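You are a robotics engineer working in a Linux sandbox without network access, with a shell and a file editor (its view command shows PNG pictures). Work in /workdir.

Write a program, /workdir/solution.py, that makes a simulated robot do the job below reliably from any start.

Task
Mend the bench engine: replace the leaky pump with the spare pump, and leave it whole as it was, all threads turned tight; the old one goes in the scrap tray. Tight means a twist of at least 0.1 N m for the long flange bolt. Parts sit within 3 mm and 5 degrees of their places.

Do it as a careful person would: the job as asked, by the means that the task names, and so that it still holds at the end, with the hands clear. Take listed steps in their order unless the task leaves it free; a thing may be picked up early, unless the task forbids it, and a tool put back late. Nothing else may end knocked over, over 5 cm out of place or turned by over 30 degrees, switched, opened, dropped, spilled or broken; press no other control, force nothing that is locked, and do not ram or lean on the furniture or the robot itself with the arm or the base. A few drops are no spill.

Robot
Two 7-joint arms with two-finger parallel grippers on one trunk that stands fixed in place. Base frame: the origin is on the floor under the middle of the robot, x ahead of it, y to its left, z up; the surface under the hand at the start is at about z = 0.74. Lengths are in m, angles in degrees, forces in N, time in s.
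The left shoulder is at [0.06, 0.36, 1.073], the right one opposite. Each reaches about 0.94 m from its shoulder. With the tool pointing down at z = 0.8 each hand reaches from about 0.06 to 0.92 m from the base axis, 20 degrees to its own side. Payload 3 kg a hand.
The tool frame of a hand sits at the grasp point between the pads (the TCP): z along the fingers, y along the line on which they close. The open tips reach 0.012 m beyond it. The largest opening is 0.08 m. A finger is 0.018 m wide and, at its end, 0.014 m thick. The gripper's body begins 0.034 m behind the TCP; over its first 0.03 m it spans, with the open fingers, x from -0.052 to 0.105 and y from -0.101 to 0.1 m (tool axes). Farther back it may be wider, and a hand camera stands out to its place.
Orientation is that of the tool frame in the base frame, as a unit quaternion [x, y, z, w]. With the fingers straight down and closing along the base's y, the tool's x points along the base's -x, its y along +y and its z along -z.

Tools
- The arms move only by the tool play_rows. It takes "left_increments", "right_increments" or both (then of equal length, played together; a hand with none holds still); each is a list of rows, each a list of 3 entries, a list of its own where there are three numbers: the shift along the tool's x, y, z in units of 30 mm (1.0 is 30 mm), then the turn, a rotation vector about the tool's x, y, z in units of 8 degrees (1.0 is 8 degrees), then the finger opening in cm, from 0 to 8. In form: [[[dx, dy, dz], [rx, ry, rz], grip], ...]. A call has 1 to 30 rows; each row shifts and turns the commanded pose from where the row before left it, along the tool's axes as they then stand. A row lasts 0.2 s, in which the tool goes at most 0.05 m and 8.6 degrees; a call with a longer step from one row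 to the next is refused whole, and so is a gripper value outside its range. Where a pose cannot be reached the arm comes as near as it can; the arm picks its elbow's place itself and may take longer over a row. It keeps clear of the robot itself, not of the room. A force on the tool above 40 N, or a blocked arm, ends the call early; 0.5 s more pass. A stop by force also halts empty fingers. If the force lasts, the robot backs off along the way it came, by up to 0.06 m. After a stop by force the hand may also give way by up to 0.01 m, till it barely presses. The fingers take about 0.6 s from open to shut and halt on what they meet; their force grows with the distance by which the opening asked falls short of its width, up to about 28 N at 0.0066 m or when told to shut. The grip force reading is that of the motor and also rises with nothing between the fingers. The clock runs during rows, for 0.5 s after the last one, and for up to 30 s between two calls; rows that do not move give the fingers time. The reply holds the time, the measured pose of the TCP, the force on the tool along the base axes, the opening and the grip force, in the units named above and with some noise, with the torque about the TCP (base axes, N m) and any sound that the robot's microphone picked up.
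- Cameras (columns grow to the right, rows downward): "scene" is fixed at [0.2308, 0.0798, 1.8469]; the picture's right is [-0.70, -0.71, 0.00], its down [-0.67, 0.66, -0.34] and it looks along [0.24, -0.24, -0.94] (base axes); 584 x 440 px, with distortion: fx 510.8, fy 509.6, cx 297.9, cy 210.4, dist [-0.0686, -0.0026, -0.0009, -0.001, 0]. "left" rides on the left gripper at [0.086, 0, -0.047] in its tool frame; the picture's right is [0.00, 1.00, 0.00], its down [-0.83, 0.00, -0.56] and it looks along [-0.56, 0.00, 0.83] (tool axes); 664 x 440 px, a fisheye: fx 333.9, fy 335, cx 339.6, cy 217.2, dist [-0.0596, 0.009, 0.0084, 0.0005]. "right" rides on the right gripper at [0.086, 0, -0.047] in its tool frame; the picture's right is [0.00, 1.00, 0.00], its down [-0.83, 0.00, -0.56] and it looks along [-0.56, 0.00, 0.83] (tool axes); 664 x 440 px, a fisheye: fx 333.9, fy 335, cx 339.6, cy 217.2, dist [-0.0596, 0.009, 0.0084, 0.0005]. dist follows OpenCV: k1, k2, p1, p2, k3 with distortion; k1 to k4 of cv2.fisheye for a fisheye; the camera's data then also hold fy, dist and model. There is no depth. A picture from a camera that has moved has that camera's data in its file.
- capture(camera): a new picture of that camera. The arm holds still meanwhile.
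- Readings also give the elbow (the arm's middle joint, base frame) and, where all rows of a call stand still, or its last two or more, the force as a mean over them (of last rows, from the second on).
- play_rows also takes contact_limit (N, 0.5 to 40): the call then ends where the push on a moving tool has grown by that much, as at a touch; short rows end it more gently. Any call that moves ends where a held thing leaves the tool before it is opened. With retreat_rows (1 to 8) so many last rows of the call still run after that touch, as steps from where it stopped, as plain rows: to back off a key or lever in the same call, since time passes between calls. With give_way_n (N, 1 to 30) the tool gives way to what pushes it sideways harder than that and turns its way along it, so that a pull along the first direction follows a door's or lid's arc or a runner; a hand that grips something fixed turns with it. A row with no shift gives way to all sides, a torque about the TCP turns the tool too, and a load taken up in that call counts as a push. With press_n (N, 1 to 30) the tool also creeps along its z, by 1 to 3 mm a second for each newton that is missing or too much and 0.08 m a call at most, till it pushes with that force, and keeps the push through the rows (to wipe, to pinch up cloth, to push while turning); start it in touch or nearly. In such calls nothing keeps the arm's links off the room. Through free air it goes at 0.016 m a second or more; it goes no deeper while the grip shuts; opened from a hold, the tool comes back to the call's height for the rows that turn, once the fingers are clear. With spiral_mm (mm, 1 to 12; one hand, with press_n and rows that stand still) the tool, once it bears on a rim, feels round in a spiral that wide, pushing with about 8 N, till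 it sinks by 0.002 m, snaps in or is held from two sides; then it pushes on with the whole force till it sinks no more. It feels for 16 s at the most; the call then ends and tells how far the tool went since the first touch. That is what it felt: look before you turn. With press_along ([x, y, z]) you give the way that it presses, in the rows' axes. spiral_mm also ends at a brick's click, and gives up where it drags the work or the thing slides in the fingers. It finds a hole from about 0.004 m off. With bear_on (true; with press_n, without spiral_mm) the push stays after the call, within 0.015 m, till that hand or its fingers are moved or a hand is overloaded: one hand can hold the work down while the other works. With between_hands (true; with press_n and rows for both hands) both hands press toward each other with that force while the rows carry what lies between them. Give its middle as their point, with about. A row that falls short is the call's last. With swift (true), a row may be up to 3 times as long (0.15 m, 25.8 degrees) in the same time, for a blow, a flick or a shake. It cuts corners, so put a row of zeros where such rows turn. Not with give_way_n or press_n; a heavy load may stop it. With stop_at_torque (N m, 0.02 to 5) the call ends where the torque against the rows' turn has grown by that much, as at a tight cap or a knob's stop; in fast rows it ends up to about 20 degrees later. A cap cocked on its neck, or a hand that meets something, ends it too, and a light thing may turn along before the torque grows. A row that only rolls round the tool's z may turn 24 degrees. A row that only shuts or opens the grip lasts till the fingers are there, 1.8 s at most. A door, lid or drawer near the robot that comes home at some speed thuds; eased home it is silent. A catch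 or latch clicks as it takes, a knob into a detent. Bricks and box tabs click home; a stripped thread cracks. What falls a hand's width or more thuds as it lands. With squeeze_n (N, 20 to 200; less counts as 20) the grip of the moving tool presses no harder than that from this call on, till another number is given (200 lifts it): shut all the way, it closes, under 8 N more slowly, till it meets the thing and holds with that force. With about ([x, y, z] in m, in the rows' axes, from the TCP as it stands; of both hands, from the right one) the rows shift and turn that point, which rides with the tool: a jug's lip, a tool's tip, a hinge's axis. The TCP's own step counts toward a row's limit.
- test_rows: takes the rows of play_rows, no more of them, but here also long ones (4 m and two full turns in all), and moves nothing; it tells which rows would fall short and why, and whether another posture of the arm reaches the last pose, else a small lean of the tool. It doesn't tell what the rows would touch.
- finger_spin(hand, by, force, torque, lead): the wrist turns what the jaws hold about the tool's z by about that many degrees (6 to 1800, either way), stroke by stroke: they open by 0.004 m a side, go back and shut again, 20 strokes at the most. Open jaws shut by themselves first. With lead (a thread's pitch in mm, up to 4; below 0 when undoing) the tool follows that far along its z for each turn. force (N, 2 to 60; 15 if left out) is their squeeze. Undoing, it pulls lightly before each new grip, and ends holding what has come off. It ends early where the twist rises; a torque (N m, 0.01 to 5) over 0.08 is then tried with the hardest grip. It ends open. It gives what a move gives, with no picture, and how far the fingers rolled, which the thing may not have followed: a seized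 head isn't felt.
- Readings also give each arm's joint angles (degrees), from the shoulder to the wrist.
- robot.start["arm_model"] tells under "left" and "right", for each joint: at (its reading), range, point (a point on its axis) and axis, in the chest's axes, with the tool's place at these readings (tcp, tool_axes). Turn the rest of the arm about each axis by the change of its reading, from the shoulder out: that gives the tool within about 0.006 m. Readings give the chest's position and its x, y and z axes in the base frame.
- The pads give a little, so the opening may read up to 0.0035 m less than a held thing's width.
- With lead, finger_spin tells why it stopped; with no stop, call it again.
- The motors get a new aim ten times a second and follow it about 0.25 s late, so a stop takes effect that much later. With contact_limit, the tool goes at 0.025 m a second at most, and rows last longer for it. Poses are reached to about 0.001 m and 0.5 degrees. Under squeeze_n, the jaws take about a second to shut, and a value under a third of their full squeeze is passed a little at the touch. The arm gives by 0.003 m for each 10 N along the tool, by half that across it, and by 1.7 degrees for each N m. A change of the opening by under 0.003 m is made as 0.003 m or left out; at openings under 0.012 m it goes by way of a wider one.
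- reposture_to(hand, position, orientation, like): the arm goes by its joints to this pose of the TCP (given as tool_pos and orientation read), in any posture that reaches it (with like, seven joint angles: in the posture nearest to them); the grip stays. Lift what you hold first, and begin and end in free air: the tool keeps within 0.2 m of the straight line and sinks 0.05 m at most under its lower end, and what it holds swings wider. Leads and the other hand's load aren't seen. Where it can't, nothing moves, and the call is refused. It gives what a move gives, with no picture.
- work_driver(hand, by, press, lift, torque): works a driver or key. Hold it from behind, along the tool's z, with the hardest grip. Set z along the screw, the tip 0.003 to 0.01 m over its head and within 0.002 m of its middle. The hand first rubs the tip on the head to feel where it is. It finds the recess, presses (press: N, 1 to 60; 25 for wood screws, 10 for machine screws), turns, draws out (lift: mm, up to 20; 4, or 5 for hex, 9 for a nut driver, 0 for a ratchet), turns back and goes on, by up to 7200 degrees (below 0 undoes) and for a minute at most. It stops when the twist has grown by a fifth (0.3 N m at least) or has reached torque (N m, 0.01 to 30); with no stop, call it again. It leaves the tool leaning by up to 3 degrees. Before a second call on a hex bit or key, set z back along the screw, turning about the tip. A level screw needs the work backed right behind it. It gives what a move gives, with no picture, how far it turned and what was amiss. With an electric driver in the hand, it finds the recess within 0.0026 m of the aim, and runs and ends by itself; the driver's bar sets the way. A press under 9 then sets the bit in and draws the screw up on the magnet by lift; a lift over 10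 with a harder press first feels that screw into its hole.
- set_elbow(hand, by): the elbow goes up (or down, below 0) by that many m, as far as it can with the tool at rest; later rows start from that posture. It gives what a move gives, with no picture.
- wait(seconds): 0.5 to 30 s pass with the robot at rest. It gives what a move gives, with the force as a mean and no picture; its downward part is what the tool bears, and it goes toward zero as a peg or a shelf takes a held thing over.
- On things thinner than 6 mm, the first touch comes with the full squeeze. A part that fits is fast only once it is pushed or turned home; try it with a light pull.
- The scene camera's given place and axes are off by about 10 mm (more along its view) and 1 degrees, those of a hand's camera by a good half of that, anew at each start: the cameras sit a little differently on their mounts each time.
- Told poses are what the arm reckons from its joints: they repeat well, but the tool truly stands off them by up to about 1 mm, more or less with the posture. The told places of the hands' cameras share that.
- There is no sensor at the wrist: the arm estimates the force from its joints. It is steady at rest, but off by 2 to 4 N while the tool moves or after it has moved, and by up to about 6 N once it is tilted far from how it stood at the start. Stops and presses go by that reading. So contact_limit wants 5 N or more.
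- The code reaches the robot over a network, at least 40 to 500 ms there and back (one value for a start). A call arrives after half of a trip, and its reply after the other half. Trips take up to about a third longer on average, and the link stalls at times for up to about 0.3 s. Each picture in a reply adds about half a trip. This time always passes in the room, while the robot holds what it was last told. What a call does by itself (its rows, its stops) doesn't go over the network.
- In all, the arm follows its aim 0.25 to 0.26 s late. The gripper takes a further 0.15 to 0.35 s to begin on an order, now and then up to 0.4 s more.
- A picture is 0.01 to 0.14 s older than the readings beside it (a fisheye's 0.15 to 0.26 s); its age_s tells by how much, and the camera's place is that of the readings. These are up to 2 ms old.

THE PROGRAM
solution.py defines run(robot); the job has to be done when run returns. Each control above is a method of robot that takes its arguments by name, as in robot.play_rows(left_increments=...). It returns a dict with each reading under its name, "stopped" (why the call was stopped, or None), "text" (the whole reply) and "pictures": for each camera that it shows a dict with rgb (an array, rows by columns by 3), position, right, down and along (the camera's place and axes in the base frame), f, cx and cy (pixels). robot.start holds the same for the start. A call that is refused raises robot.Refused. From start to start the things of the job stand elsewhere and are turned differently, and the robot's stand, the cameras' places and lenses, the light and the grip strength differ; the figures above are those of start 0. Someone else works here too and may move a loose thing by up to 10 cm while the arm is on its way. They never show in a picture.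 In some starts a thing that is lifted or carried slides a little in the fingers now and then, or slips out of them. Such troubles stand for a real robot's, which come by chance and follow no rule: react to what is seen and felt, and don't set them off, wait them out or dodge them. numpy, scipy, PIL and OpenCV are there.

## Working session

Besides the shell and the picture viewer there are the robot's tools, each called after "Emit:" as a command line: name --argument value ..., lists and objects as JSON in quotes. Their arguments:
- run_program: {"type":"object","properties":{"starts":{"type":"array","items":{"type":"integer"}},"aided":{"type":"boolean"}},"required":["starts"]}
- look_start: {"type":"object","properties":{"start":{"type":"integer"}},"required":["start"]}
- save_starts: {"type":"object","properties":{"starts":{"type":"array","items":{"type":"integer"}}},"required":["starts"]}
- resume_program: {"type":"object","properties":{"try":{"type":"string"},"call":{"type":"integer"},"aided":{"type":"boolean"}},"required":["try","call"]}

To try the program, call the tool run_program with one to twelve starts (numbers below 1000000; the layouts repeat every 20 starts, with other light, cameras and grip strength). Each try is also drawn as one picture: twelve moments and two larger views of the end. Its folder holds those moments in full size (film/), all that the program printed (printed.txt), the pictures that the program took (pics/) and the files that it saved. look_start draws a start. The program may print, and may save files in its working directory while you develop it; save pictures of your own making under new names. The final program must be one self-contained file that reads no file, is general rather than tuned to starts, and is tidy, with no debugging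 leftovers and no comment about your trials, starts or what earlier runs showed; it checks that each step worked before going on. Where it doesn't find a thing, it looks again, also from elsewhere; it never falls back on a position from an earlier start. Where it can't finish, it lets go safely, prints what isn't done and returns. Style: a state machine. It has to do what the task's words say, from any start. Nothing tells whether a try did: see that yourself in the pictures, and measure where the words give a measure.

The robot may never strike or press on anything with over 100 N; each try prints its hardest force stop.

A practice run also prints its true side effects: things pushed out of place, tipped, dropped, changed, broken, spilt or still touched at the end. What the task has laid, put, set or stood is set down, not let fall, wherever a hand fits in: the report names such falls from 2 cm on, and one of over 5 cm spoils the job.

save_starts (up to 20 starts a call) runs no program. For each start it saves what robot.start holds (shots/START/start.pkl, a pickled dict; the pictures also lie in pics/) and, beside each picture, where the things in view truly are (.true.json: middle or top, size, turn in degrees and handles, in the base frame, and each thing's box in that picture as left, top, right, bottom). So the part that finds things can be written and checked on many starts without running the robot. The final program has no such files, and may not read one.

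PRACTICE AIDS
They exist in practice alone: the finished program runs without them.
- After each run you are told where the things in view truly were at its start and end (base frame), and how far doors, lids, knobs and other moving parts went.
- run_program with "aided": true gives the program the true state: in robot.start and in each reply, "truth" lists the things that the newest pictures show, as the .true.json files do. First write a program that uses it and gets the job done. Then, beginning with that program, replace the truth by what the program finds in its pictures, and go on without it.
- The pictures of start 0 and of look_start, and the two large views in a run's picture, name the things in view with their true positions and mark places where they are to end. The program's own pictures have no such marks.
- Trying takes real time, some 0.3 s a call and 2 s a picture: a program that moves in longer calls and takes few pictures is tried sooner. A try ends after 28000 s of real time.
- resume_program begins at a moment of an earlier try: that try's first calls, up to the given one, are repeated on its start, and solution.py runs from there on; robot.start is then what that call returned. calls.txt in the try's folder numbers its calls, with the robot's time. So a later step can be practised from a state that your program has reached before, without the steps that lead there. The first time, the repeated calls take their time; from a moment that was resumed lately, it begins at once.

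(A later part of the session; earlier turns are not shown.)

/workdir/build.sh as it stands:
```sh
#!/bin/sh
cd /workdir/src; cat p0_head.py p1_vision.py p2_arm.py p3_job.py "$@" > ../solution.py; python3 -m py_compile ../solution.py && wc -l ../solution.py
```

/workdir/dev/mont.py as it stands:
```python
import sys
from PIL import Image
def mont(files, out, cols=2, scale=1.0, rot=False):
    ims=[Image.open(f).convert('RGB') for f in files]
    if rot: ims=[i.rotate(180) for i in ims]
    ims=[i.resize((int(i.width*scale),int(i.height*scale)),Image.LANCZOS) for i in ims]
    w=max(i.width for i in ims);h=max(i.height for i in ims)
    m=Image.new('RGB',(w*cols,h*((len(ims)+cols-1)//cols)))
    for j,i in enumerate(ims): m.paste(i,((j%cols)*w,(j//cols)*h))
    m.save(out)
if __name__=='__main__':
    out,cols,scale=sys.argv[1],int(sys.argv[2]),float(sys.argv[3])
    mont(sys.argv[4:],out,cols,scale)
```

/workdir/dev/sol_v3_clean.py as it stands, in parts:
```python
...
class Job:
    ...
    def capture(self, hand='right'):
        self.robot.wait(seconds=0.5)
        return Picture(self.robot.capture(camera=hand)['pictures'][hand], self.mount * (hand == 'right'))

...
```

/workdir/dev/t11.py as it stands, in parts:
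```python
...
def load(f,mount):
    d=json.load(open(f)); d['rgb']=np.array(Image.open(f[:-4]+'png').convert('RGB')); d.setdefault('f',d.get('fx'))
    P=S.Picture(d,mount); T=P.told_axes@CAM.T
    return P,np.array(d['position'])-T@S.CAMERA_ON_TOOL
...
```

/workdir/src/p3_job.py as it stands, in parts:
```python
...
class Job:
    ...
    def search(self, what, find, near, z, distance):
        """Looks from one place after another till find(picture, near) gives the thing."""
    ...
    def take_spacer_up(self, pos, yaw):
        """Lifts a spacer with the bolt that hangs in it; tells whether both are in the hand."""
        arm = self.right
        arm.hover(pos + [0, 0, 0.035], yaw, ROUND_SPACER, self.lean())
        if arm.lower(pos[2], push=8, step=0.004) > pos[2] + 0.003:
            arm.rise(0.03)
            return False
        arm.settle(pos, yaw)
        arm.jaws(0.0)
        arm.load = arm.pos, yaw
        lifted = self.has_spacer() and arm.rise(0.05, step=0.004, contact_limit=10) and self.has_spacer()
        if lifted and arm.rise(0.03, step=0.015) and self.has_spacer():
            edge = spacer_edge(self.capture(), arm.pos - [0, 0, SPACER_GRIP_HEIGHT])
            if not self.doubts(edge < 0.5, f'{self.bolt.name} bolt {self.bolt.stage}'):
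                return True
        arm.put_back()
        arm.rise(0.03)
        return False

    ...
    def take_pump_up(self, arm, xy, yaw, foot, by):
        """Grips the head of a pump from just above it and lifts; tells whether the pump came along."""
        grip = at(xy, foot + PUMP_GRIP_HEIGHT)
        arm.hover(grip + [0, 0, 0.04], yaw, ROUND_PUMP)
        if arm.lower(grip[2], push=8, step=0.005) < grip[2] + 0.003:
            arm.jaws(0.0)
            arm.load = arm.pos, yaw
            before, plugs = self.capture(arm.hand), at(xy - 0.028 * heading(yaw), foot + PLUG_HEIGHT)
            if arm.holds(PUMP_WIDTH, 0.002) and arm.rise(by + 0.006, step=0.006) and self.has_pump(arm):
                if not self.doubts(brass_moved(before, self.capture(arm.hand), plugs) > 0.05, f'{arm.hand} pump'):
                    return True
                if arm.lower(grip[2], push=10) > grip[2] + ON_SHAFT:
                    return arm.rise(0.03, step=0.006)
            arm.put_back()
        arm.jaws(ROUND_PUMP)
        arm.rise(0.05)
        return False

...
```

Emit:
resume_program --try "032_start1001" --call 548 --aided true

```text
start 1001: the program ran to its end; ended at 1328 s after 28 calls; force stops 0; side effects: none; picture: runs/033_start1001/film.png
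truly, at the start (base frame, m): spare pump middle [0.601, -0.208, 0.808], turned -54.0 degrees; spacer middle [0.464, 0.215, 0.945], turned -90.0 degrees; spacer middle [0.464, 0.065, 0.945], turned -90.0 degrees; spacer middle [0.614, 0.14, 0.945], turned -90.0 degrees; long flange bolt middle [0.464, 0.215, 0.939], turned -90.0 degrees; long flange bolt middle [0.464, 0.065, 0.939], turned -90.0 degrees; long flange bolt middle [0.614, 0.14, 0.939], turned -90.0 degrees; leaky pump middle [0.53, 0.14, 0.963], turned -90.0 degrees; swap scrap top [0.555, 0.425, 0.756], turned -90.0 degrees; scrap tray middle [0.555, 0.425, 0.767], turned -90.0 degrees; bench engine middle [0.56, 0.14, 0.846], turned -90.0 degrees
truly, at the end (base frame, m): spare pump middle [0.53, 0.141, 0.963], turned -90.0 degrees; spacer middle [0.464, 0.215, 0.945], turned -90.0 degrees; spacer middle [0.464, 0.065, 0.945], turned -90.0 degrees; spacer middle [0.614, 0.14, 0.945], turned -90.0 degrees; long flange bolt middle [0.464, 0.215, 0.939], turned 68.0 degrees; long flange bolt middle [0.464, 0.065, 0.939], turned 76.0 degrees; long flange bolt middle [0.614, 0.14, 0.939], turned 21.0 degrees; leaky pump middle [0.554, 0.419, 0.812], turned -90.0 degrees; swap scrap top [0.555, 0.425, 0.756], turned -90.0 degrees; bench engine middle [0.56, 0.14, 0.846], turned -90.0 degrees; engine board middle [0.555, 0.14, 0.766], turned -90.0 degrees; scrap tray middle [0.555, 0.425, 0.767], turned -90.0 degrees; pump change leaflet middle [0.871, 0.196, 0.873], turned -101.0 degrees
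right [(0.939, 76.0)] [(0.939, 76.0)] ['fingers rolled: 30.0', 'strokes: 1'] 75.20712942913823
front [(0.939, 21.0)] [(0.939, 21.0)] ['fingers rolled: 12.0', 'strokes: 2', 'stopped: the twist at the wrist rose to the torque asked for'] 77.65967430095364
left [(0.939, 68.0)] [(0.939, 68.0)] ['fingers rolled: 30.0', 'strokes: 1'] 74.88556651541063
```

```bash
cd /workdir; python3 - <<'E'
def sub(path, a, b):
    s=open(path).read(); assert s.count(a)==1,(path,a,s.count(a)); open(path,'w').write(s.replace(a,b))
J='src/p3_job.py'
sub(J,'''        """Grips the head of a pump from just above it and lifts; tells whether the pump came along."""
''','''        """Grips the head of a pump from just above it and lifts; tells whether the pump came along.

        A pump that has slid in the fingers is set back, unless it would stand on the end of the shaft.
        """
''')
sub(J,'''        """Lifts a spacer with the bolt that hangs in it; tells whether both are in the hand."""
''','''        """Lifts a spacer with the bolt that hangs in it; tells whether both sit well in the hand."""
''')
E
./build.sh; python3 -m pyflakes solution.py 2>&1 | head; python3 - <<'E'
import ast,re
s=open('/workdir/solution.py').read(); t=ast.parse(s)
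names=set()
for n in ast.walk(t):
    if isinstance(n,(ast.FunctionDef,ast.ClassDef)): names.add(n.name)
for n in t.body:
    if isinstance(n,ast.Assign):
        names|={x.id for x in ast.walk(n.targets[0]) if isinstance(x,ast.Name)}
    if isinstance(n,(ast.Import,ast.ImportFrom)): names|={a.asname or a.name for a in n.names}
print('used once only:',[n for n in names if len(re.findall(r'\b'+n+r'\b',s))<2])
print('longest line',max(map(len,s.split('\n'))), '| file/truth use:',re.findall(r'open\(|truth|pickle|import os',s))
print([l.strip() for l in s.split('\n') if re.search(r'\b(start \d|trial|layout|run \d|earlier)',l)])
E
md5sum solution.py
```

```text
946 ../solution.py
python3.13: No module named pyflakes
used once only: []
longest line 116 | file/truth use: []
[]
be9ac84fc448dd6549fbaf49cf218315  solution.py
```

Emit:
run_program --starts '[2012,2013,2014,2015,2016,2017,2018,2019,2001,2004,2007,2011]'

```text
start 2012: the program ran to its end; ended at 1188 s after 519 calls; force stops 0; side effects: none; picture: runs/034_start2012/film.png
truly, at the start (base frame, m): spare pump middle [0.508, -0.29, 0.808], turned -13.0 degrees; spacer middle [0.464, 0.115, 0.945], turned -90.0 degrees; spacer middle [0.464, -0.035, 0.945], turned -90.0 degrees; spacer middle [0.614, 0.04, 0.945], turned -90.0 degrees; long flange bolt middle [0.464, 0.115, 0.939], turned -90.0 degrees; long flange bolt middle [0.464, -0.035, 0.939], turned -90.0 degrees; long flange bolt middle [0.614, 0.04, 0.939], turned -90.0 degrees; leaky pump middle [0.53, 0.04, 0.963], turned -90.0 degrees; swap scrap top [0.555, 0.325, 0.756], turned -90.0 degrees; bench engine middle [0.56, 0.04, 0.846], turned -90.0 degrees; scrap tray middle [0.555, 0.325, 0.767], turned -90.0 degrees
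truly, at the end (base frame, m): spare pump middle [0.529, 0.04, 0.963], turned -90.0 degrees; spacer middle [0.464, 0.115, 0.945], turned -91.0 degrees; spacer middle [0.463, -0.035, 0.945], turned -91.0 degrees; spacer middle [0.613, 0.04, 0.945], turned -90.0 degrees; long flange bolt middle [0.464, 0.115, 0.939], turned 65.0 degrees; long flange bolt middle [0.463, -0.035, 0.939], turned 36.0 degrees; long flange bolt middle [0.614, 0.04, 0.939], turned 38.0 degrees; leaky pump middle [0.552, 0.32, 0.812], turned -90.0 degrees; swap scrap top [0.555, 0.325, 0.756], turned -90.0 degrees; bench engine middle [0.56, 0.04, 0.846], turned -90.0 degrees
Done: the spare pump is on, its bolts are tight and the leaky pump is in the scrap tray.

start 2013: the program ran to its end; ended at 1490 s after 573 calls; force stops 0; side effects: none; picture: runs/034_start2013/film.png
truly, at the start (base frame, m): spare pump middle [0.554, -0.476, 0.808], turned -88.0 degrees; spacer middle [0.364, -0.085, 0.945], turned -90.0 degrees; spacer middle [0.364, -0.235, 0.945], turned -90.0 degrees; spacer middle [0.514, -0.16, 0.945], turned -90.0 degrees; long flange bolt middle [0.364, -0.085, 0.939], turned -90.0 degrees; long flange bolt middle [0.364, -0.235, 0.939], turned -90.0 degrees; long flange bolt middle [0.514, -0.16, 0.939], turned -90.0 degrees; leaky pump middle [0.43, -0.16, 0.963], turned -90.0 degrees; swap scrap top [0.455, 0.125, 0.756], turned -90.0 degrees
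truly, at the end (base frame, m): spare pump middle [0.43, -0.16, 0.963], turned -90.0 degrees; spacer middle [0.365, -0.085, 0.945], turned -91.0 degrees; spacer middle [0.364, -0.235, 0.945], turned -90.0 degrees; spacer middle [0.513, -0.16, 0.945], turned -91.0 degrees; long flange bolt middle [0.364, -0.085, 0.939], turned 62.0 degrees; long flange bolt middle [0.364, -0.235, 0.939], turned 65.0 degrees; long flange bolt middle [0.514, -0.16, 0.939], turned 42.0 degrees; leaky pump middle [0.454, 0.118, 0.812], turned -90.0 degrees; bench engine middle [0.46, -0.16, 0.846], turned -90.0 degrees
Trying again: the front bolt did not come out with its spacer.
Done: the spare pump is on, its bolts are tight and the leaky pump is in the scrap tray.

start 2014: the program ran to its end; ended at 1390 s after 551 calls; force stops 0; side effects: none; picture: runs/034_start2014/film.png
truly, at the start (base frame, m): spare pump middle [0.503, -0.226, 0.808], turned -99.0 degrees; spacer middle [0.414, 0.165, 0.945], turned -90.0 degrees; spacer middle [0.414, 0.015, 0.945], turned -90.0 degrees; spacer middle [0.564, 0.09, 0.945], turned -90.0 degrees; long flange bolt middle [0.414, 0.165, 0.939], turned -90.0 degrees; long flange bolt middle [0.414, 0.015, 0.939], turned -90.0 degrees; long flange bolt middle [0.564, 0.09, 0.939], turned -90.0 degrees; leaky pump middle [0.48, 0.09, 0.963], turned -90.0 degrees; swap scrap top [0.505, 0.375, 0.756], turned -90.0 degrees; bench engine middle [0.51, 0.09, 0.846], turned -90.0 degrees
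truly, at the end (base frame, m): spare pump middle [0.48, 0.09, 0.963], turned -90.0 degrees; spacer middle [0.414, 0.165, 0.945], turned -90.0 degrees; spacer middle [0.414, 0.015, 0.945], turned -90.0 degrees; spacer middle [0.564, 0.09, 0.945], turned -90.0 degrees; long flange bolt middle [0.414, 0.165, 0.939], turned 76.0 degrees; long flange bolt middle [0.414, 0.015, 0.939], turned 40.0 degrees; long flange bolt middle [0.564, 0.09, 0.939], turned 44.0 degrees; leaky pump middle [0.505, 0.37, 0.812], turned -90.0 degrees; swap scrap top [0.505, 0.375, 0.756], turned -90.0 degrees; bench engine middle [0.51, 0.09, 0.846], turned -90.0 degrees
Done: the spare pump is on, its bolts are tight and the leaky pump is in the scrap tray.

start 2015: the program ran to its end; ended at 1340 s after 549 calls; force stops 0; side effects: none; picture: runs/034_start2015/film.png
truly, at the start (base frame, m): spare pump middle [0.553, -0.325, 0.808], turned -100.0 degrees; spacer middle [0.464, 0.015, 0.945], turned -90.0 degrees; spacer middle [0.464, -0.135, 0.945], turned -90.0 degrees; spacer middle [0.614, -0.06, 0.945], turned -90.0 degrees; long flange bolt middle [0.464, 0.015, 0.939], turned -90.0 degrees; long flange bolt middle [0.464, -0.135, 0.939], turned -90.0 degrees; long flange bolt middle [0.614, -0.06, 0.939], turned -90.0 degrees; leaky pump middle [0.53, -0.06, 0.963], turned -90.0 degrees; swap scrap top [0.555, 0.225, 0.756], turned -90.0 degrees; bench engine middle [0.56, -0.06, 0.846], turned -90.0 degrees
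truly, at the end (base frame, m): spare pump middle [0.53, -0.059, 0.963], turned -90.0 degrees; spacer middle [0.464, 0.016, 0.945], turned -91.0 degrees; spacer middle [0.464, -0.134, 0.945], turned -91.0 degrees; spacer middle [0.614, -0.06, 0.945], turned -90.0 degrees; long flange bolt middle [0.464, 0.016, 0.939], turned 64.0 degrees; long flange bolt middle [0.464, -0.134, 0.939], turned 46.0 degrees; long flange bolt middle [0.614, -0.06, 0.939], turned 38.0 degrees; leaky pump middle [0.554, 0.219, 0.812], turned -90.0 degrees; swap scrap top [0.555, 0.225, 0.756], turned -90.0 degrees; bench engine middle [0.56, -0.06, 0.846], turned -90.0 degrees
Done: the spare pump is on, its bolts are tight and the leaky pump is in the scrap tray.

start 2016: the program ran to its end; ended at 1257 s after 541 calls; force stops 1, the hardest at 40 N; side effects: none; picture: runs/034_start2016/film.png
truly, at the start (base frame, m): spare pump middle [0.523, -0.318, 0.808], turned -4.0 degrees; spacer middle [0.414, 0.065, 0.945], turned -90.0 degrees; spacer middle [0.414, -0.085, 0.945], turned -90.0 degrees; spacer middle [0.564, -0.01, 0.945], turned -90.0 degrees; long flange bolt middle [0.414, 0.065, 0.939], turned -90.0 degrees; long flange bolt middle [0.414, -0.085, 0.939], turned -90.0 degrees; long flange bolt middle [0.564, -0.01, 0.939], turned -90.0 degrees; leaky pump middle [0.48, -0.01, 0.963], turned -90.0 degrees; swap scrap top [0.505, 0.275, 0.756], turned -90.0 degrees; bench engine middle [0.51, -0.01, 0.846], turned -90.0 degrees
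truly, at the end (base frame, m): spare pump middle [0.48, -0.01, 0.963], turned -90.0 degrees; spacer middle [0.414, 0.066, 0.945], turned -91.0 degrees; spacer middle [0.414, -0.085, 0.945], turned -90.0 degrees; spacer middle [0.565, -0.01, 0.945], turned -90.0 degrees; long flange bolt middle [0.414, 0.065, 0.939], turned 75.0 degrees; long flange bolt middle [0.414, -0.085, 0.939], turned 63.0 degrees; long flange bolt middle [0.564, -0.01, 0.939], turned 35.0 degrees; leaky pump middle [0.504, 0.269, 0.812], turned -90.0 degrees; bench engine middle [0.51, -0.01, 0.846], turned -90.0 degrees
Trying again: the leaky pump did not come off.
Done: the spare pump is on, its bolts are tight and the leaky pump is in the scrap tray.

start 2017: the program ran to its end; ended at 1295 s after 533 calls; force stops 0; side effects: none; picture: runs/034_start2017/film.png
truly, at the start (base frame, m): spare pump middle [0.602, -0.389, 0.808], turned 20.0 degrees; spacer middle [0.564, 0.015, 0.945], turned -90.0 degrees; spacer middle [0.564, -0.135, 0.945], turned -90.0 degrees; spacer middle [0.714, -0.06, 0.945], turned -90.0 degrees; long flange bolt middle [0.564, 0.015, 0.939], turned -90.0 degrees; long flange bolt middle [0.564, -0.135, 0.939], turned -90.0 degrees; long flange bolt middle [0.714, -0.06, 0.939], turned -90.0 degrees; leaky pump middle [0.63, -0.06, 0.963], turned -90.0 degrees; swap scrap top [0.655, 0.225, 0.756], turned -90.0 degrees; bench engine middle [0.66, -0.06, 0.846], turned -90.0 degrees; scrap tray middle [0.655, 0.225, 0.767], turned -90.0 degrees
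truly, at the end (base frame, m): spare pump middle [0.629, -0.06, 0.963], turned -90.0 degrees; spacer middle [0.564, 0.016, 0.945], turned -91.0 degrees; spacer middle [0.564, -0.135, 0.945], turned -91.0 degrees; spacer middle [0.713, -0.061, 0.945], turned -90.0 degrees; long flange bolt middle [0.564, 0.015, 0.939], turned 41.0 degrees; long flange bolt middle [0.564, -0.135, 0.939], turned 66.0 degrees; long flange bolt middle [0.714, -0.06, 0.939], turned 45.0 degrees; leaky pump middle [0.655, 0.219, 0.812], turned -90.0 degrees; swap scrap top [0.655, 0.225, 0.756], turned -90.0 degrees; bench engine middle [0.66, -0.06, 0.846], turned -90.0 degrees
Done: the spare pump is on, its bolts are tight and the leaky pump is in the scrap tray.

start 2018: the program ran to its end; ended at 1230 s after 547 calls; force stops 0; side effects: none; picture: runs/034_start2018/film.png
truly, at the start (base frame, m): spare pump middle [0.536, -0.381, 0.808], turned -102.0 degrees; spacer middle [0.464, 0.015, 0.945], turned -90.0 degrees; spacer middle [0.464, -0.135, 0.945], turned -90.0 degrees; spacer middle [0.614, -0.06, 0.945], turned -90.0 degrees; long flange bolt middle [0.464, 0.015, 0.939], turned -90.0 degrees; long flange bolt middle [0.464, -0.135, 0.939], turned -90.0 degrees; long flange bolt middle [0.614, -0.06, 0.939], turned -90.0 degrees; leaky pump middle [0.53, -0.06, 0.963], turned -90.0 degrees; swap scrap top [0.555, 0.225, 0.756], turned -90.0 degrees; bench engine middle [0.56, -0.06, 0.846], turned -90.0 degrees
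truly, at the end (base frame, m): spare pump middle [0.53, -0.06, 0.963], turned -90.0 degrees; spacer middle [0.464, 0.016, 0.945], turned -91.0 degrees; spacer middle [0.464, -0.135, 0.945], turned -90.0 degrees; spacer middle [0.614, -0.06, 0.945], turned -90.0 degrees; long flange bolt middle [0.464, 0.016, 0.939], turned 62.0 degrees; long flange bolt middle [0.464, -0.134, 0.939], turned 67.0 degrees; long flange bolt middle [0.614, -0.06, 0.939], turned 40.0 degrees; leaky pump middle [0.554, 0.219, 0.812], turned -90.0 degrees; bench engine middle [0.56, -0.06, 0.846], turned -90.0 degrees
Done: the spare pump is on, its bolts are tight and the leaky pump is in the scrap tray.

start 2019: the program ran to its end; ended at 1165 s after 520 calls; force stops 0; side effects: none; picture: runs/034_start2019/film.png
truly, at the start (base frame, m): spare pump middle [0.581, -0.35, 0.808], turned -153.0 degrees; spacer middle [0.464, 0.065, 0.945], turned -90.0 degrees; spacer middle [0.464, -0.085, 0.945], turned -90.0 degrees; spacer middle [0.614, -0.01, 0.945], turned -90.0 degrees; long flange bolt middle [0.464, 0.065, 0.939], turned -90.0 degrees; long flange bolt middle [0.464, -0.085, 0.939], turned -90.0 degrees; long flange bolt middle [0.614, -0.01, 0.939], turned -90.0 degrees; leaky pump middle [0.53, -0.01, 0.963], turned -90.0 degrees; swap scrap top [0.555, 0.275, 0.756], turned -90.0 degrees; bench engine middle [0.56, -0.01, 0.846], turned -90.0 degrees; scrap tray middle [0.555, 0.275, 0.767], turned -90.0 degrees
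truly, at the end (base frame, m): spare pump middle [0.529, -0.01, 0.963], turned -90.0 degrees; spacer middle [0.463, 0.065, 0.945], turned -91.0 degrees; spacer middle [0.464, -0.085, 0.945], turned -91.0 degrees; spacer middle [0.613, -0.011, 0.945], turned -90.0 degrees; long flange bolt middle [0.464, 0.065, 0.939], turned 70.0 degrees; long flange bolt middle [0.464, -0.085, 0.939], turned 49.0 degrees; long flange bolt middle [0.614, -0.01, 0.939], turned 38.0 degrees; leaky pump middle [0.554, 0.269, 0.812], turned -90.0 degrees; swap scrap top [0.555, 0.275, 0.756], turned -90.0 degrees; bench engine middle [0.56, -0.01, 0.846], turned -90.0 degrees
Done: the spare pump is on, its bolts are tight and the leaky pump is in the scrap tray.

start 2001: the program ran to its end; ended at 1235 s after 538 calls; force stops 0; side effects: none; picture: runs/034_start2001/film.png
truly, at the start (base frame, m): spare pump middle [0.601, -0.208, 0.808], turned -54.0 degrees; spacer middle [0.464, 0.215, 0.945], turned -90.0 degrees; spacer middle [0.464, 0.065, 0.945], turned -90.0 degrees; spacer middle [0.614, 0.14, 0.945], turned -90.0 degrees; long flange bolt middle [0.464, 0.215, 0.939], turned -90.0 degrees; long flange bolt middle [0.464, 0.065, 0.939], turned -90.0 degrees; long flange bolt middle [0.614, 0.14, 0.939], turned -90.0 degrees; leaky pump middle [0.53, 0.14, 0.963], turned -90.0 degrees; swap scrap top [0.555, 0.425, 0.756], turned -90.0 degrees; bench engine middle [0.56, 0.14, 0.846], turned -90.0 degrees
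truly, at the end (base frame, m): spare pump middle [0.53, 0.14, 0.963], turned -90.0 degrees; spacer middle [0.464, 0.216, 0.945], turned -89.0 degrees; spacer middle [0.464, 0.064, 0.945], turned -90.0 degrees; spacer middle [0.614, 0.14, 0.945], turned -89.0 degrees; long flange bolt middle [0.464, 0.215, 0.939], turned 40.0 degrees; long flange bolt middle [0.464, 0.065, 0.939], turned 71.0 degrees; long flange bolt middle [0.614, 0.14, 0.939], turned 44.0 degrees; leaky pump middle [0.554, 0.419, 0.812], turned -90.0 degrees; bench engine middle [0.56, 0.14, 0.846], turned -90.0 degrees
Trying again: the left bolt did not come out of the rack.
Trying again: the front bolt did not come out of the rack.
Done: the spare pump is on, its bolts are tight and the leaky pump is in the scrap tray.

start 2004: the program ran to its end; ended at 1241 s after 546 calls; force stops 0; side effects: none; picture: runs/034_start2004/film.png
truly, at the start (base frame, m): spare pump middle [0.479, -0.327, 0.808], turned 136.0 degrees; spacer middle [0.464, 0.065, 0.945], turned -90.0 degrees; spacer middle [0.464, -0.085, 0.945], turned -90.0 degrees; spacer middle [0.614, -0.01, 0.945], turned -90.0 degrees; long flange bolt middle [0.464, 0.065, 0.939], turned -90.0 degrees; long flange bolt middle [0.464, -0.085, 0.939], turned -90.0 degrees; long flange bolt middle [0.614, -0.01, 0.939], turned -90.0 degrees; leaky pump middle [0.53, -0.01, 0.963], turned -90.0 degrees; swap scrap top [0.555, 0.275, 0.756], turned -90.0 degrees; bench engine middle [0.56, -0.01, 0.846], turned -90.0 degrees
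truly, at the end (base frame, m): spare pump middle [0.53, -0.01, 0.963], turned -90.0 degrees; spacer middle [0.464, 0.065, 0.945], turned -87.0 degrees; spacer middle [0.464, -0.085, 0.945], turned -91.0 degrees; spacer middle [0.614, -0.009, 0.945], turned -90.0 degrees; long flange bolt middle [0.464, 0.065, 0.939], turned 26.0 degrees; long flange bolt middle [0.464, -0.085, 0.939], turned 12.0 degrees; long flange bolt middle [0.614, -0.01, 0.939], turned 44.0 degrees; leaky pump middle [0.553, 0.271, 0.812], turned -90.0 degrees; swap scrap top [0.555, 0.275, 0.756], turned -90.0 degrees; bench engine middle [0.56, -0.01, 0.846], turned -90.0 degrees
Done: the spare pump is on, its bolts are tight and the leaky pump is in the scrap tray.

start 2007: the program ran to its end; ended at 1203 s after 524 calls; force stops 0; side effects: none; picture: runs/034_start2007/film.png
truly, at the start (base frame, m): spare pump middle [0.629, -0.504, 0.808], turned 55.0 degrees; spacer middle [0.564, -0.085, 0.945], turned -90.0 degrees; spacer middle [0.564, -0.235, 0.945], turned -90.0 degrees; spacer middle [0.714, -0.16, 0.945], turned -90.0 degrees; long flange bolt middle [0.564, -0.085, 0.939], turned -90.0 degrees; long flange bolt middle [0.564, -0.235, 0.939], turned -90.0 degrees; long flange bolt middle [0.714, -0.16, 0.939], turned -90.0 degrees; leaky pump middle [0.63, -0.16, 0.963], turned -90.0 degrees; swap scrap top [0.655, 0.125, 0.756], turned -90.0 degrees; bench engine middle [0.66, -0.16, 0.846], turned -90.0 degrees; scrap tray middle [0.655, 0.125, 0.767], turned -90.0 degrees; engine board middle [0.655, -0.16, 0.766], turned -90.0 degrees
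truly, at the end (base frame, m): spare pump middle [0.63, -0.16, 0.963], turned -90.0 degrees; spacer middle [0.564, -0.085, 0.945], turned -91.0 degrees; spacer middle [0.564, -0.235, 0.945], turned -90.0 degrees; spacer middle [0.715, -0.16, 0.945], turned -91.0 degrees; long flange bolt middle [0.564, -0.085, 0.939], turned 50.0 degrees; long flange bolt middle [0.564, -0.235, 0.939], turned 40.0 degrees; long flange bolt middle [0.714, -0.16, 0.939], turned 34.0 degrees; leaky pump middle [0.653, 0.119, 0.812], turned -90.0 degrees; bench engine middle [0.66, -0.16, 0.846], turned -90.0 degrees
Done: the spare pump is on, its bolts are tight and the leaky pump is in the scrap tray.

start 2011: the program ran to its end; ended at 1184 s after 551 calls; force stops 0; side effects: none; picture: runs/034_start2011/film.png
truly, at the start (base frame, m): spare pump middle [0.515, -0.292, 0.808], turned -143.0 degrees; spacer middle [0.414, 0.065, 0.945], turned -90.0 degrees; spacer middle [0.414, -0.085, 0.945], turned -90.0 degrees; spacer middle [0.564, -0.01, 0.945], turned -90.0 degrees; long flange bolt middle [0.414, 0.065, 0.939], turned -90.0 degrees; long flange bolt middle [0.414, -0.085, 0.939], turned -90.0 degrees; long flange bolt middle [0.564, -0.01, 0.939], turned -90.0 degrees; leaky pump middle [0.48, -0.01, 0.963], turned -90.0 degrees; swap scrap top [0.505, 0.275, 0.756], turned -90.0 degrees; bench engine middle [0.51, -0.01, 0.846], turned -90.0 degrees; engine board middle [0.505, -0.01, 0.766], turned -90.0 degrees
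truly, at the end (base frame, m): spare pump middle [0.479, -0.01, 0.963], turned -90.0 degrees; spacer middle [0.414, 0.065, 0.945], turned -91.0 degrees; spacer middle [0.413, -0.085, 0.945], turned -91.0 degrees; spacer middle [0.564, -0.011, 0.945], turned -90.0 degrees; long flange bolt middle [0.414, 0.065, 0.939], turned 46.0 degrees; long flange bolt middle [0.414, -0.085, 0.939], turned 73.0 degrees; long flange bolt middle [0.564, -0.01, 0.939], turned 36.0 degrees; leaky pump middle [0.504, 0.269, 0.812], turned -90.0 degrees; swap scrap top [0.505, 0.275, 0.756], turned -90.0 degrees; bench engine middle [0.51, -0.01, 0.846], turned -90.0 degrees
Done: the spare pump is on, its bolts are tight and the leaky pump is in the scrap tray.
```

```bash
cd /workdir; D=runs/034_start2016; ls $D/pics/*left.png; n=$(ls $D/pics/*left.png | sed -n 2p | sed 's/.*\///; s/_.*//'); sed -n "$((n-6)),$((n+32))p" $D/calls.txt | tr '\n' ';'; echo; python3 - <<'E'
import glob,json
for f in sorted(glob.glob('/workdir/runs/034_start2016/pics/*left.json')): print(f[-13:], json.load(open(f))['position'])
E
python3 dev/mont.py /tmp/m.png 2 0.7 $(ls $D/pics/*left.png | sed -n '2,$p')
```

```text
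runs/034_start2016/pics/000_left.png
runs/034_start2016/pics/271_left.png
runs/034_start2016/pics/286_left.png
runs/034_start2016/pics/289_left.png
265 642.1 s wait;266 642.4 s capture;267 644.7 s play_rows;268 647.7 s play_rows;269 650.0 s play_rows;270 651.1 s wait;271 651.3 s capture;272 652.4 s play_rows;273 653.3 s play_rows;274 654.1 s play_rows;275 656.6 s play_rows;276 658.5 s play_rows;277 659.6 s wait;278 659.8 s capture;279 663.5 s play_rows;280 664.6 s wait;281 664.8 s capture;282 668.2 s play_rows;283 672.3 s play_rows;284 673.1 s play_rows;285 678.9 s play_rows;286 680.2 s play_rows;287 682.4 s play_rows;288 683.4 s play_rows;289 684.6 s play_rows;290 685.7 s play_rows;291 686.8 s wait;292 687.0 s capture;293 690.1 s play_rows;294 691.4 s play_rows;295 694.1 s play_rows;296 695.0 s play_rows;297 697.4 s play_rows;298 698.6 s play_rows;299 701.9 s play_rows;300 703.2 s play_rows;301 704.3 s wait;302 704.5 s capture;303 706.2 s play_rows;
000_left.json [0.5604, 0.2033, 1.2729]
271_left.json [0.3775, -0.0105, 1.0509]
286_left.json [0.3768, -0.011, 1.0509]
289_left.json [0.3767, -0.0118, 1.1315]
```

View /tmp/m.png

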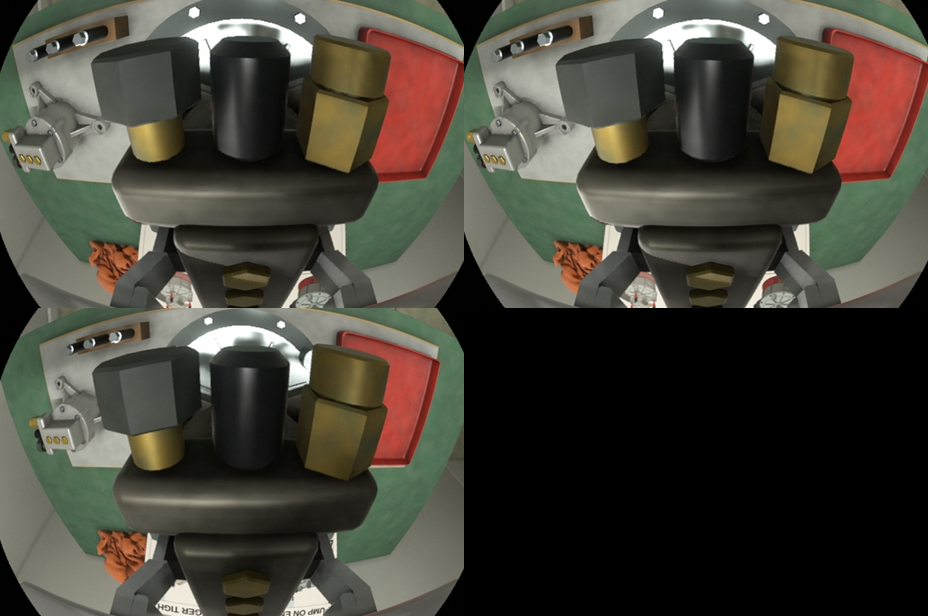

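```bash
cd /workdir; cp solution.py dev/sol_final.py; cat > solution.py <<'E'
def run(robot):
    print('\n'.join(l for l in robot.start['text'].split('\n') if not l.startswith(('right_', 'chest', 'truth'))))
    print([(o['name'], o['centre'], o['tilt']) for o in robot.capture(camera='left').get('truth') or [] if 'leaky' in o['name']])
E
```

```text
(no output)
```

Emit:
resume_program --try "034_start2016" --call 272 --aided true

```text
start 2016: the program ran to its end; ended at 653 s after 1 calls; force stops 1, the hardest at 40 N; side effects: none; picture: runs/035_start2016/film.png
truly, at the start (base frame, m): spare pump middle [0.523, -0.318, 0.808], turned -4.0 degrees; spacer middle [0.414, 0.065, 0.945], turned -90.0 degrees; spacer middle [0.414, -0.085, 0.945], turned -90.0 degrees; spacer middle [0.564, -0.01, 0.945], turned -90.0 degrees; long flange bolt middle [0.414, 0.065, 0.939], turned -90.0 degrees; long flange bolt middle [0.414, -0.085, 0.939], turned -90.0 degrees; long flange bolt middle [0.564, -0.01, 0.939], turned -90.0 degrees; leaky pump middle [0.48, -0.01, 0.963], turned -90.0 degrees; swap scrap top [0.505, 0.275, 0.756], turned -90.0 degrees; bench engine middle [0.51, -0.01, 0.846], turned -90.0 degrees
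truly, at the end (base frame, m): spare pump middle [0.523, -0.318, 0.808], turned -4.0 degrees; spacer middle [0.381, -0.27, 0.814], turned -90.0 degrees; spacer middle [0.38, -0.179, 0.814], turned -90.0 degrees; spacer middle [0.38, -0.225, 0.814], turned 180.0 degrees; long flange bolt middle [0.38, -0.27, 0.808], turned -174.0 degrees; long flange bolt middle [0.38, -0.179, 0.808], turned -179.0 degrees; long flange bolt middle [0.38, -0.225, 0.808], turned 61.0 degrees; leaky pump middle [0.504, 0.269, 0.812], turned -90.0 degrees; bench engine middle [0.51, -0.01, 0.846], turned -90.0 degrees; engine board middle [0.505, -0.01, 0.766], turned -90.0 degrees; pump change leaflet middle [0.812, 0.003, 0.873], turned -96.0 degrees
time_s: 652.4
left_tool_pos: [0.4196, 0.5401, 1.2008]
left_orientation: [0.0, 1.0, 0.0, 0.0]
left_force: [1.2, 2.8, -1.7]
left_moment: [-0.27, -0.02, 0.07]
left_gripper_width: 0.066
left_grip_force: 0.0
left_joint angles: [-8.5, -29.6, -14.2, 128.0, -7.1, 80.9, -19.8]
left_elbow: [-0.029, 0.367, 1.3869]
right joints allow a turn about the tool's z of: [190.0, -170.0]
stops so far: 1, the hardest at 40 N
[('leaky pump', [0.504, 0.269, 0.812], 0)]
```

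```bash
cd /workdir; cp dev/sol_final.py solution.py; md5sum solution.py; cmp solution.py runs/034_start2016/solution.py && echo same as tried
```

```text
be9ac84fc448dd6549fbaf49cf218315  solution.py
same as tried
```

```bash
cd /workdir; D=runs/034_start2016; python3 - <<'E'
import glob
D='/workdir/runs/034_start2016'
caps=[l.split() for l in open(D+'/calls.txt') if 'capture' in l]
pics=sorted([f.split('/')[-1][:-4] for f in glob.glob(D+'/pics/*.png') if '/000_' not in f])
print(len(caps),len(pics)); print([(p,c[0],c[1]) for p,c in zip(pics,caps) if 255<int(p[:3])<295])
E
sed -n '222,256p' $D/calls.txt | tr '\n' ';'
```

```text
33 33
[('260_right', '219', '561.4'), ('271_left', '229', '577.0'), ('278_right', '236', '589.9'), ('286_left', '243', '604.2'), ('289_left', '246', '609.1'), ('293_right', '250', '616.4')]
222 568.5 s play_rows;223 569.7 s play_rows;224 570.6 s play_rows;225 571.5 s play_rows;226 573.9 s play_rows;227 575.7 s play_rows;228 576.8 s wait;229 577.0 s capture;230 579.4 s play_rows;231 580.8 s play_rows;232 581.9 s play_rows;233 586.4 s play_rows;234 588.6 s play_rows;235 589.7 s wait;236 589.9 s capture;237 592.3 s play_rows;238 596.5 s play_rows;239 597.7 s play_rows;240 601.0 s play_rows;241 602.9 s play_rows;242 604.1 s wait;243 604.2 s capture;244 607.8 s play_rows;245 608.9 s wait;246 609.1 s capture;247 612.8 s play_rows;248 615.1 s play_rows;249 616.2 s wait;250 616.4 s capture;251 617.5 s play_rows;252 619.9 s play_rows;253 624.7 s play_rows;254 625.8 s play_rows;255 627.1 s play_rows;256 629.2 s play_rows;
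```

```bash
cd /workdir; cat > solution.py <<'E'
def run(robot):
    print('\n'.join(l for l in robot.start['text'].split('\n') if not l.startswith(('right_', 'chest', 'truth'))))
    print([(o['name'], o['centre'], o['tilt']) for o in robot.capture(camera='left').get('truth') or [] if 'leaky' in o['name']])
E
```

```text
(no output)
```

Emit:
resume_program --try "034_start2016" --call 230 --aided true

```text
start 2016: the program ran to its end; ended at 580 s after 1 calls; force stops 1, the hardest at 40 N; side effects: none; picture: runs/036_start2016/film.png
truly, at the start (base frame, m): spare pump middle [0.523, -0.318, 0.808], turned -4.0 degrees; spacer middle [0.414, 0.065, 0.945], turned -90.0 degrees; spacer middle [0.414, -0.085, 0.945], turned -90.0 degrees; spacer middle [0.564, -0.01, 0.945], turned -90.0 degrees; long flange bolt middle [0.414, 0.065, 0.939], turned -90.0 degrees; long flange bolt middle [0.414, -0.085, 0.939], turned -90.0 degrees; long flange bolt middle [0.564, -0.01, 0.939], turned -90.0 degrees; leaky pump middle [0.48, -0.01, 0.963], turned -90.0 degrees; swap scrap top [0.505, 0.275, 0.756], turned -90.0 degrees; bench engine middle [0.51, -0.01, 0.846], turned -90.0 degrees
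truly, at the end (base frame, m): spare pump middle [0.523, -0.318, 0.808], turned -4.0 degrees; spacer middle [0.381, -0.27, 0.814], turned -90.0 degrees; spacer middle [0.38, -0.179, 0.814], turned -90.0 degrees; spacer middle [0.38, -0.225, 0.814], turned 180.0 degrees; long flange bolt middle [0.38, -0.27, 0.808], turned -174.0 degrees; long flange bolt middle [0.38, -0.179, 0.808], turned -179.0 degrees; long flange bolt middle [0.38, -0.225, 0.808], turned 61.0 degrees; leaky pump middle [0.48, -0.01, 0.963], turned -90.0 degrees; swap scrap top [0.505, 0.275, 0.756], turned -90.0 degrees; bench engine middle [0.51, -0.01, 0.846], turned -90.0 degrees; engine board middle [0.505, -0.01, 0.766], turned -90.0 degrees; pump change leaflet middle [0.812, 0.003, 0.873], turned -96.0 degrees; scrap tray middle [0.505, 0.275, 0.767], turned -90.0 degrees
time_s: 579.4
left_tool_pos: [0.4653, -0.0096, 1.0469]
left_orientation: [-0.001, 1.0, 0.0, 0.0]
left_force: [1.3, 1.1, -1.4]
left_moment: [-0.05, 0.1, -0.01]
left_gripper_width: 0.0465
left_grip_force: 0.0
left_joint angles: [14.9, 1.8, 27.7, 120.3, -1.0, 58.1, 43.2]
left_elbow: [0.13, 0.302, 1.3869]
left joints allow a turn about the tool's z of: [250.0, -70.0]
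stops so far: 1, the hardest at 40 N
stopped in row 9 (left hand): the force on the tool passed its limit at 40 N (the readings are from after the stop); the commanded pose is now the measured one
[('leaky pump', [0.48, -0.01, 0.963], 0)]
```

```bash
cd /workdir; cp dev/sol_final.py solution.py; md5sum solution.py; cmp solution.py runs/034_start2016/solution.py && echo same as tried; python3 dev/mont.py /tmp/m.png 4 0.55 runs/034_start*/film/11_*.png
```

```text
be9ac84fc448dd6549fbaf49cf218315  solution.py
same as tried
```

View /tmp/m.png

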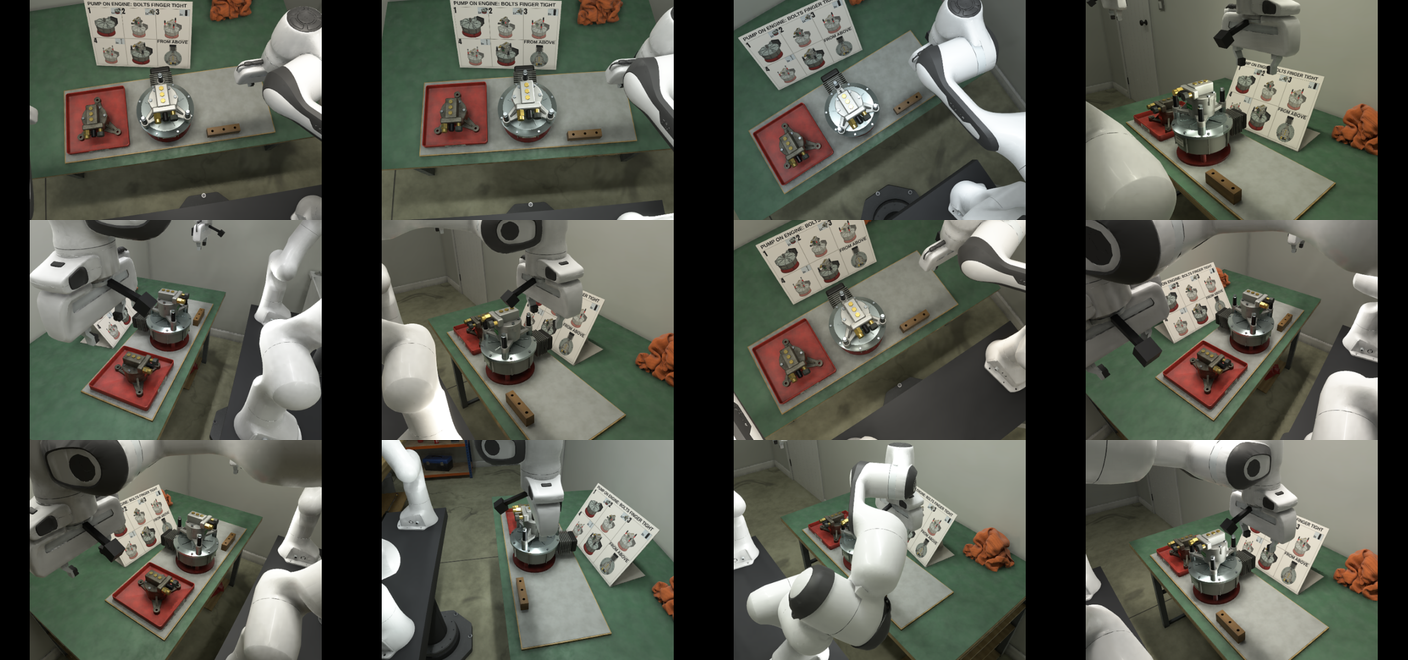

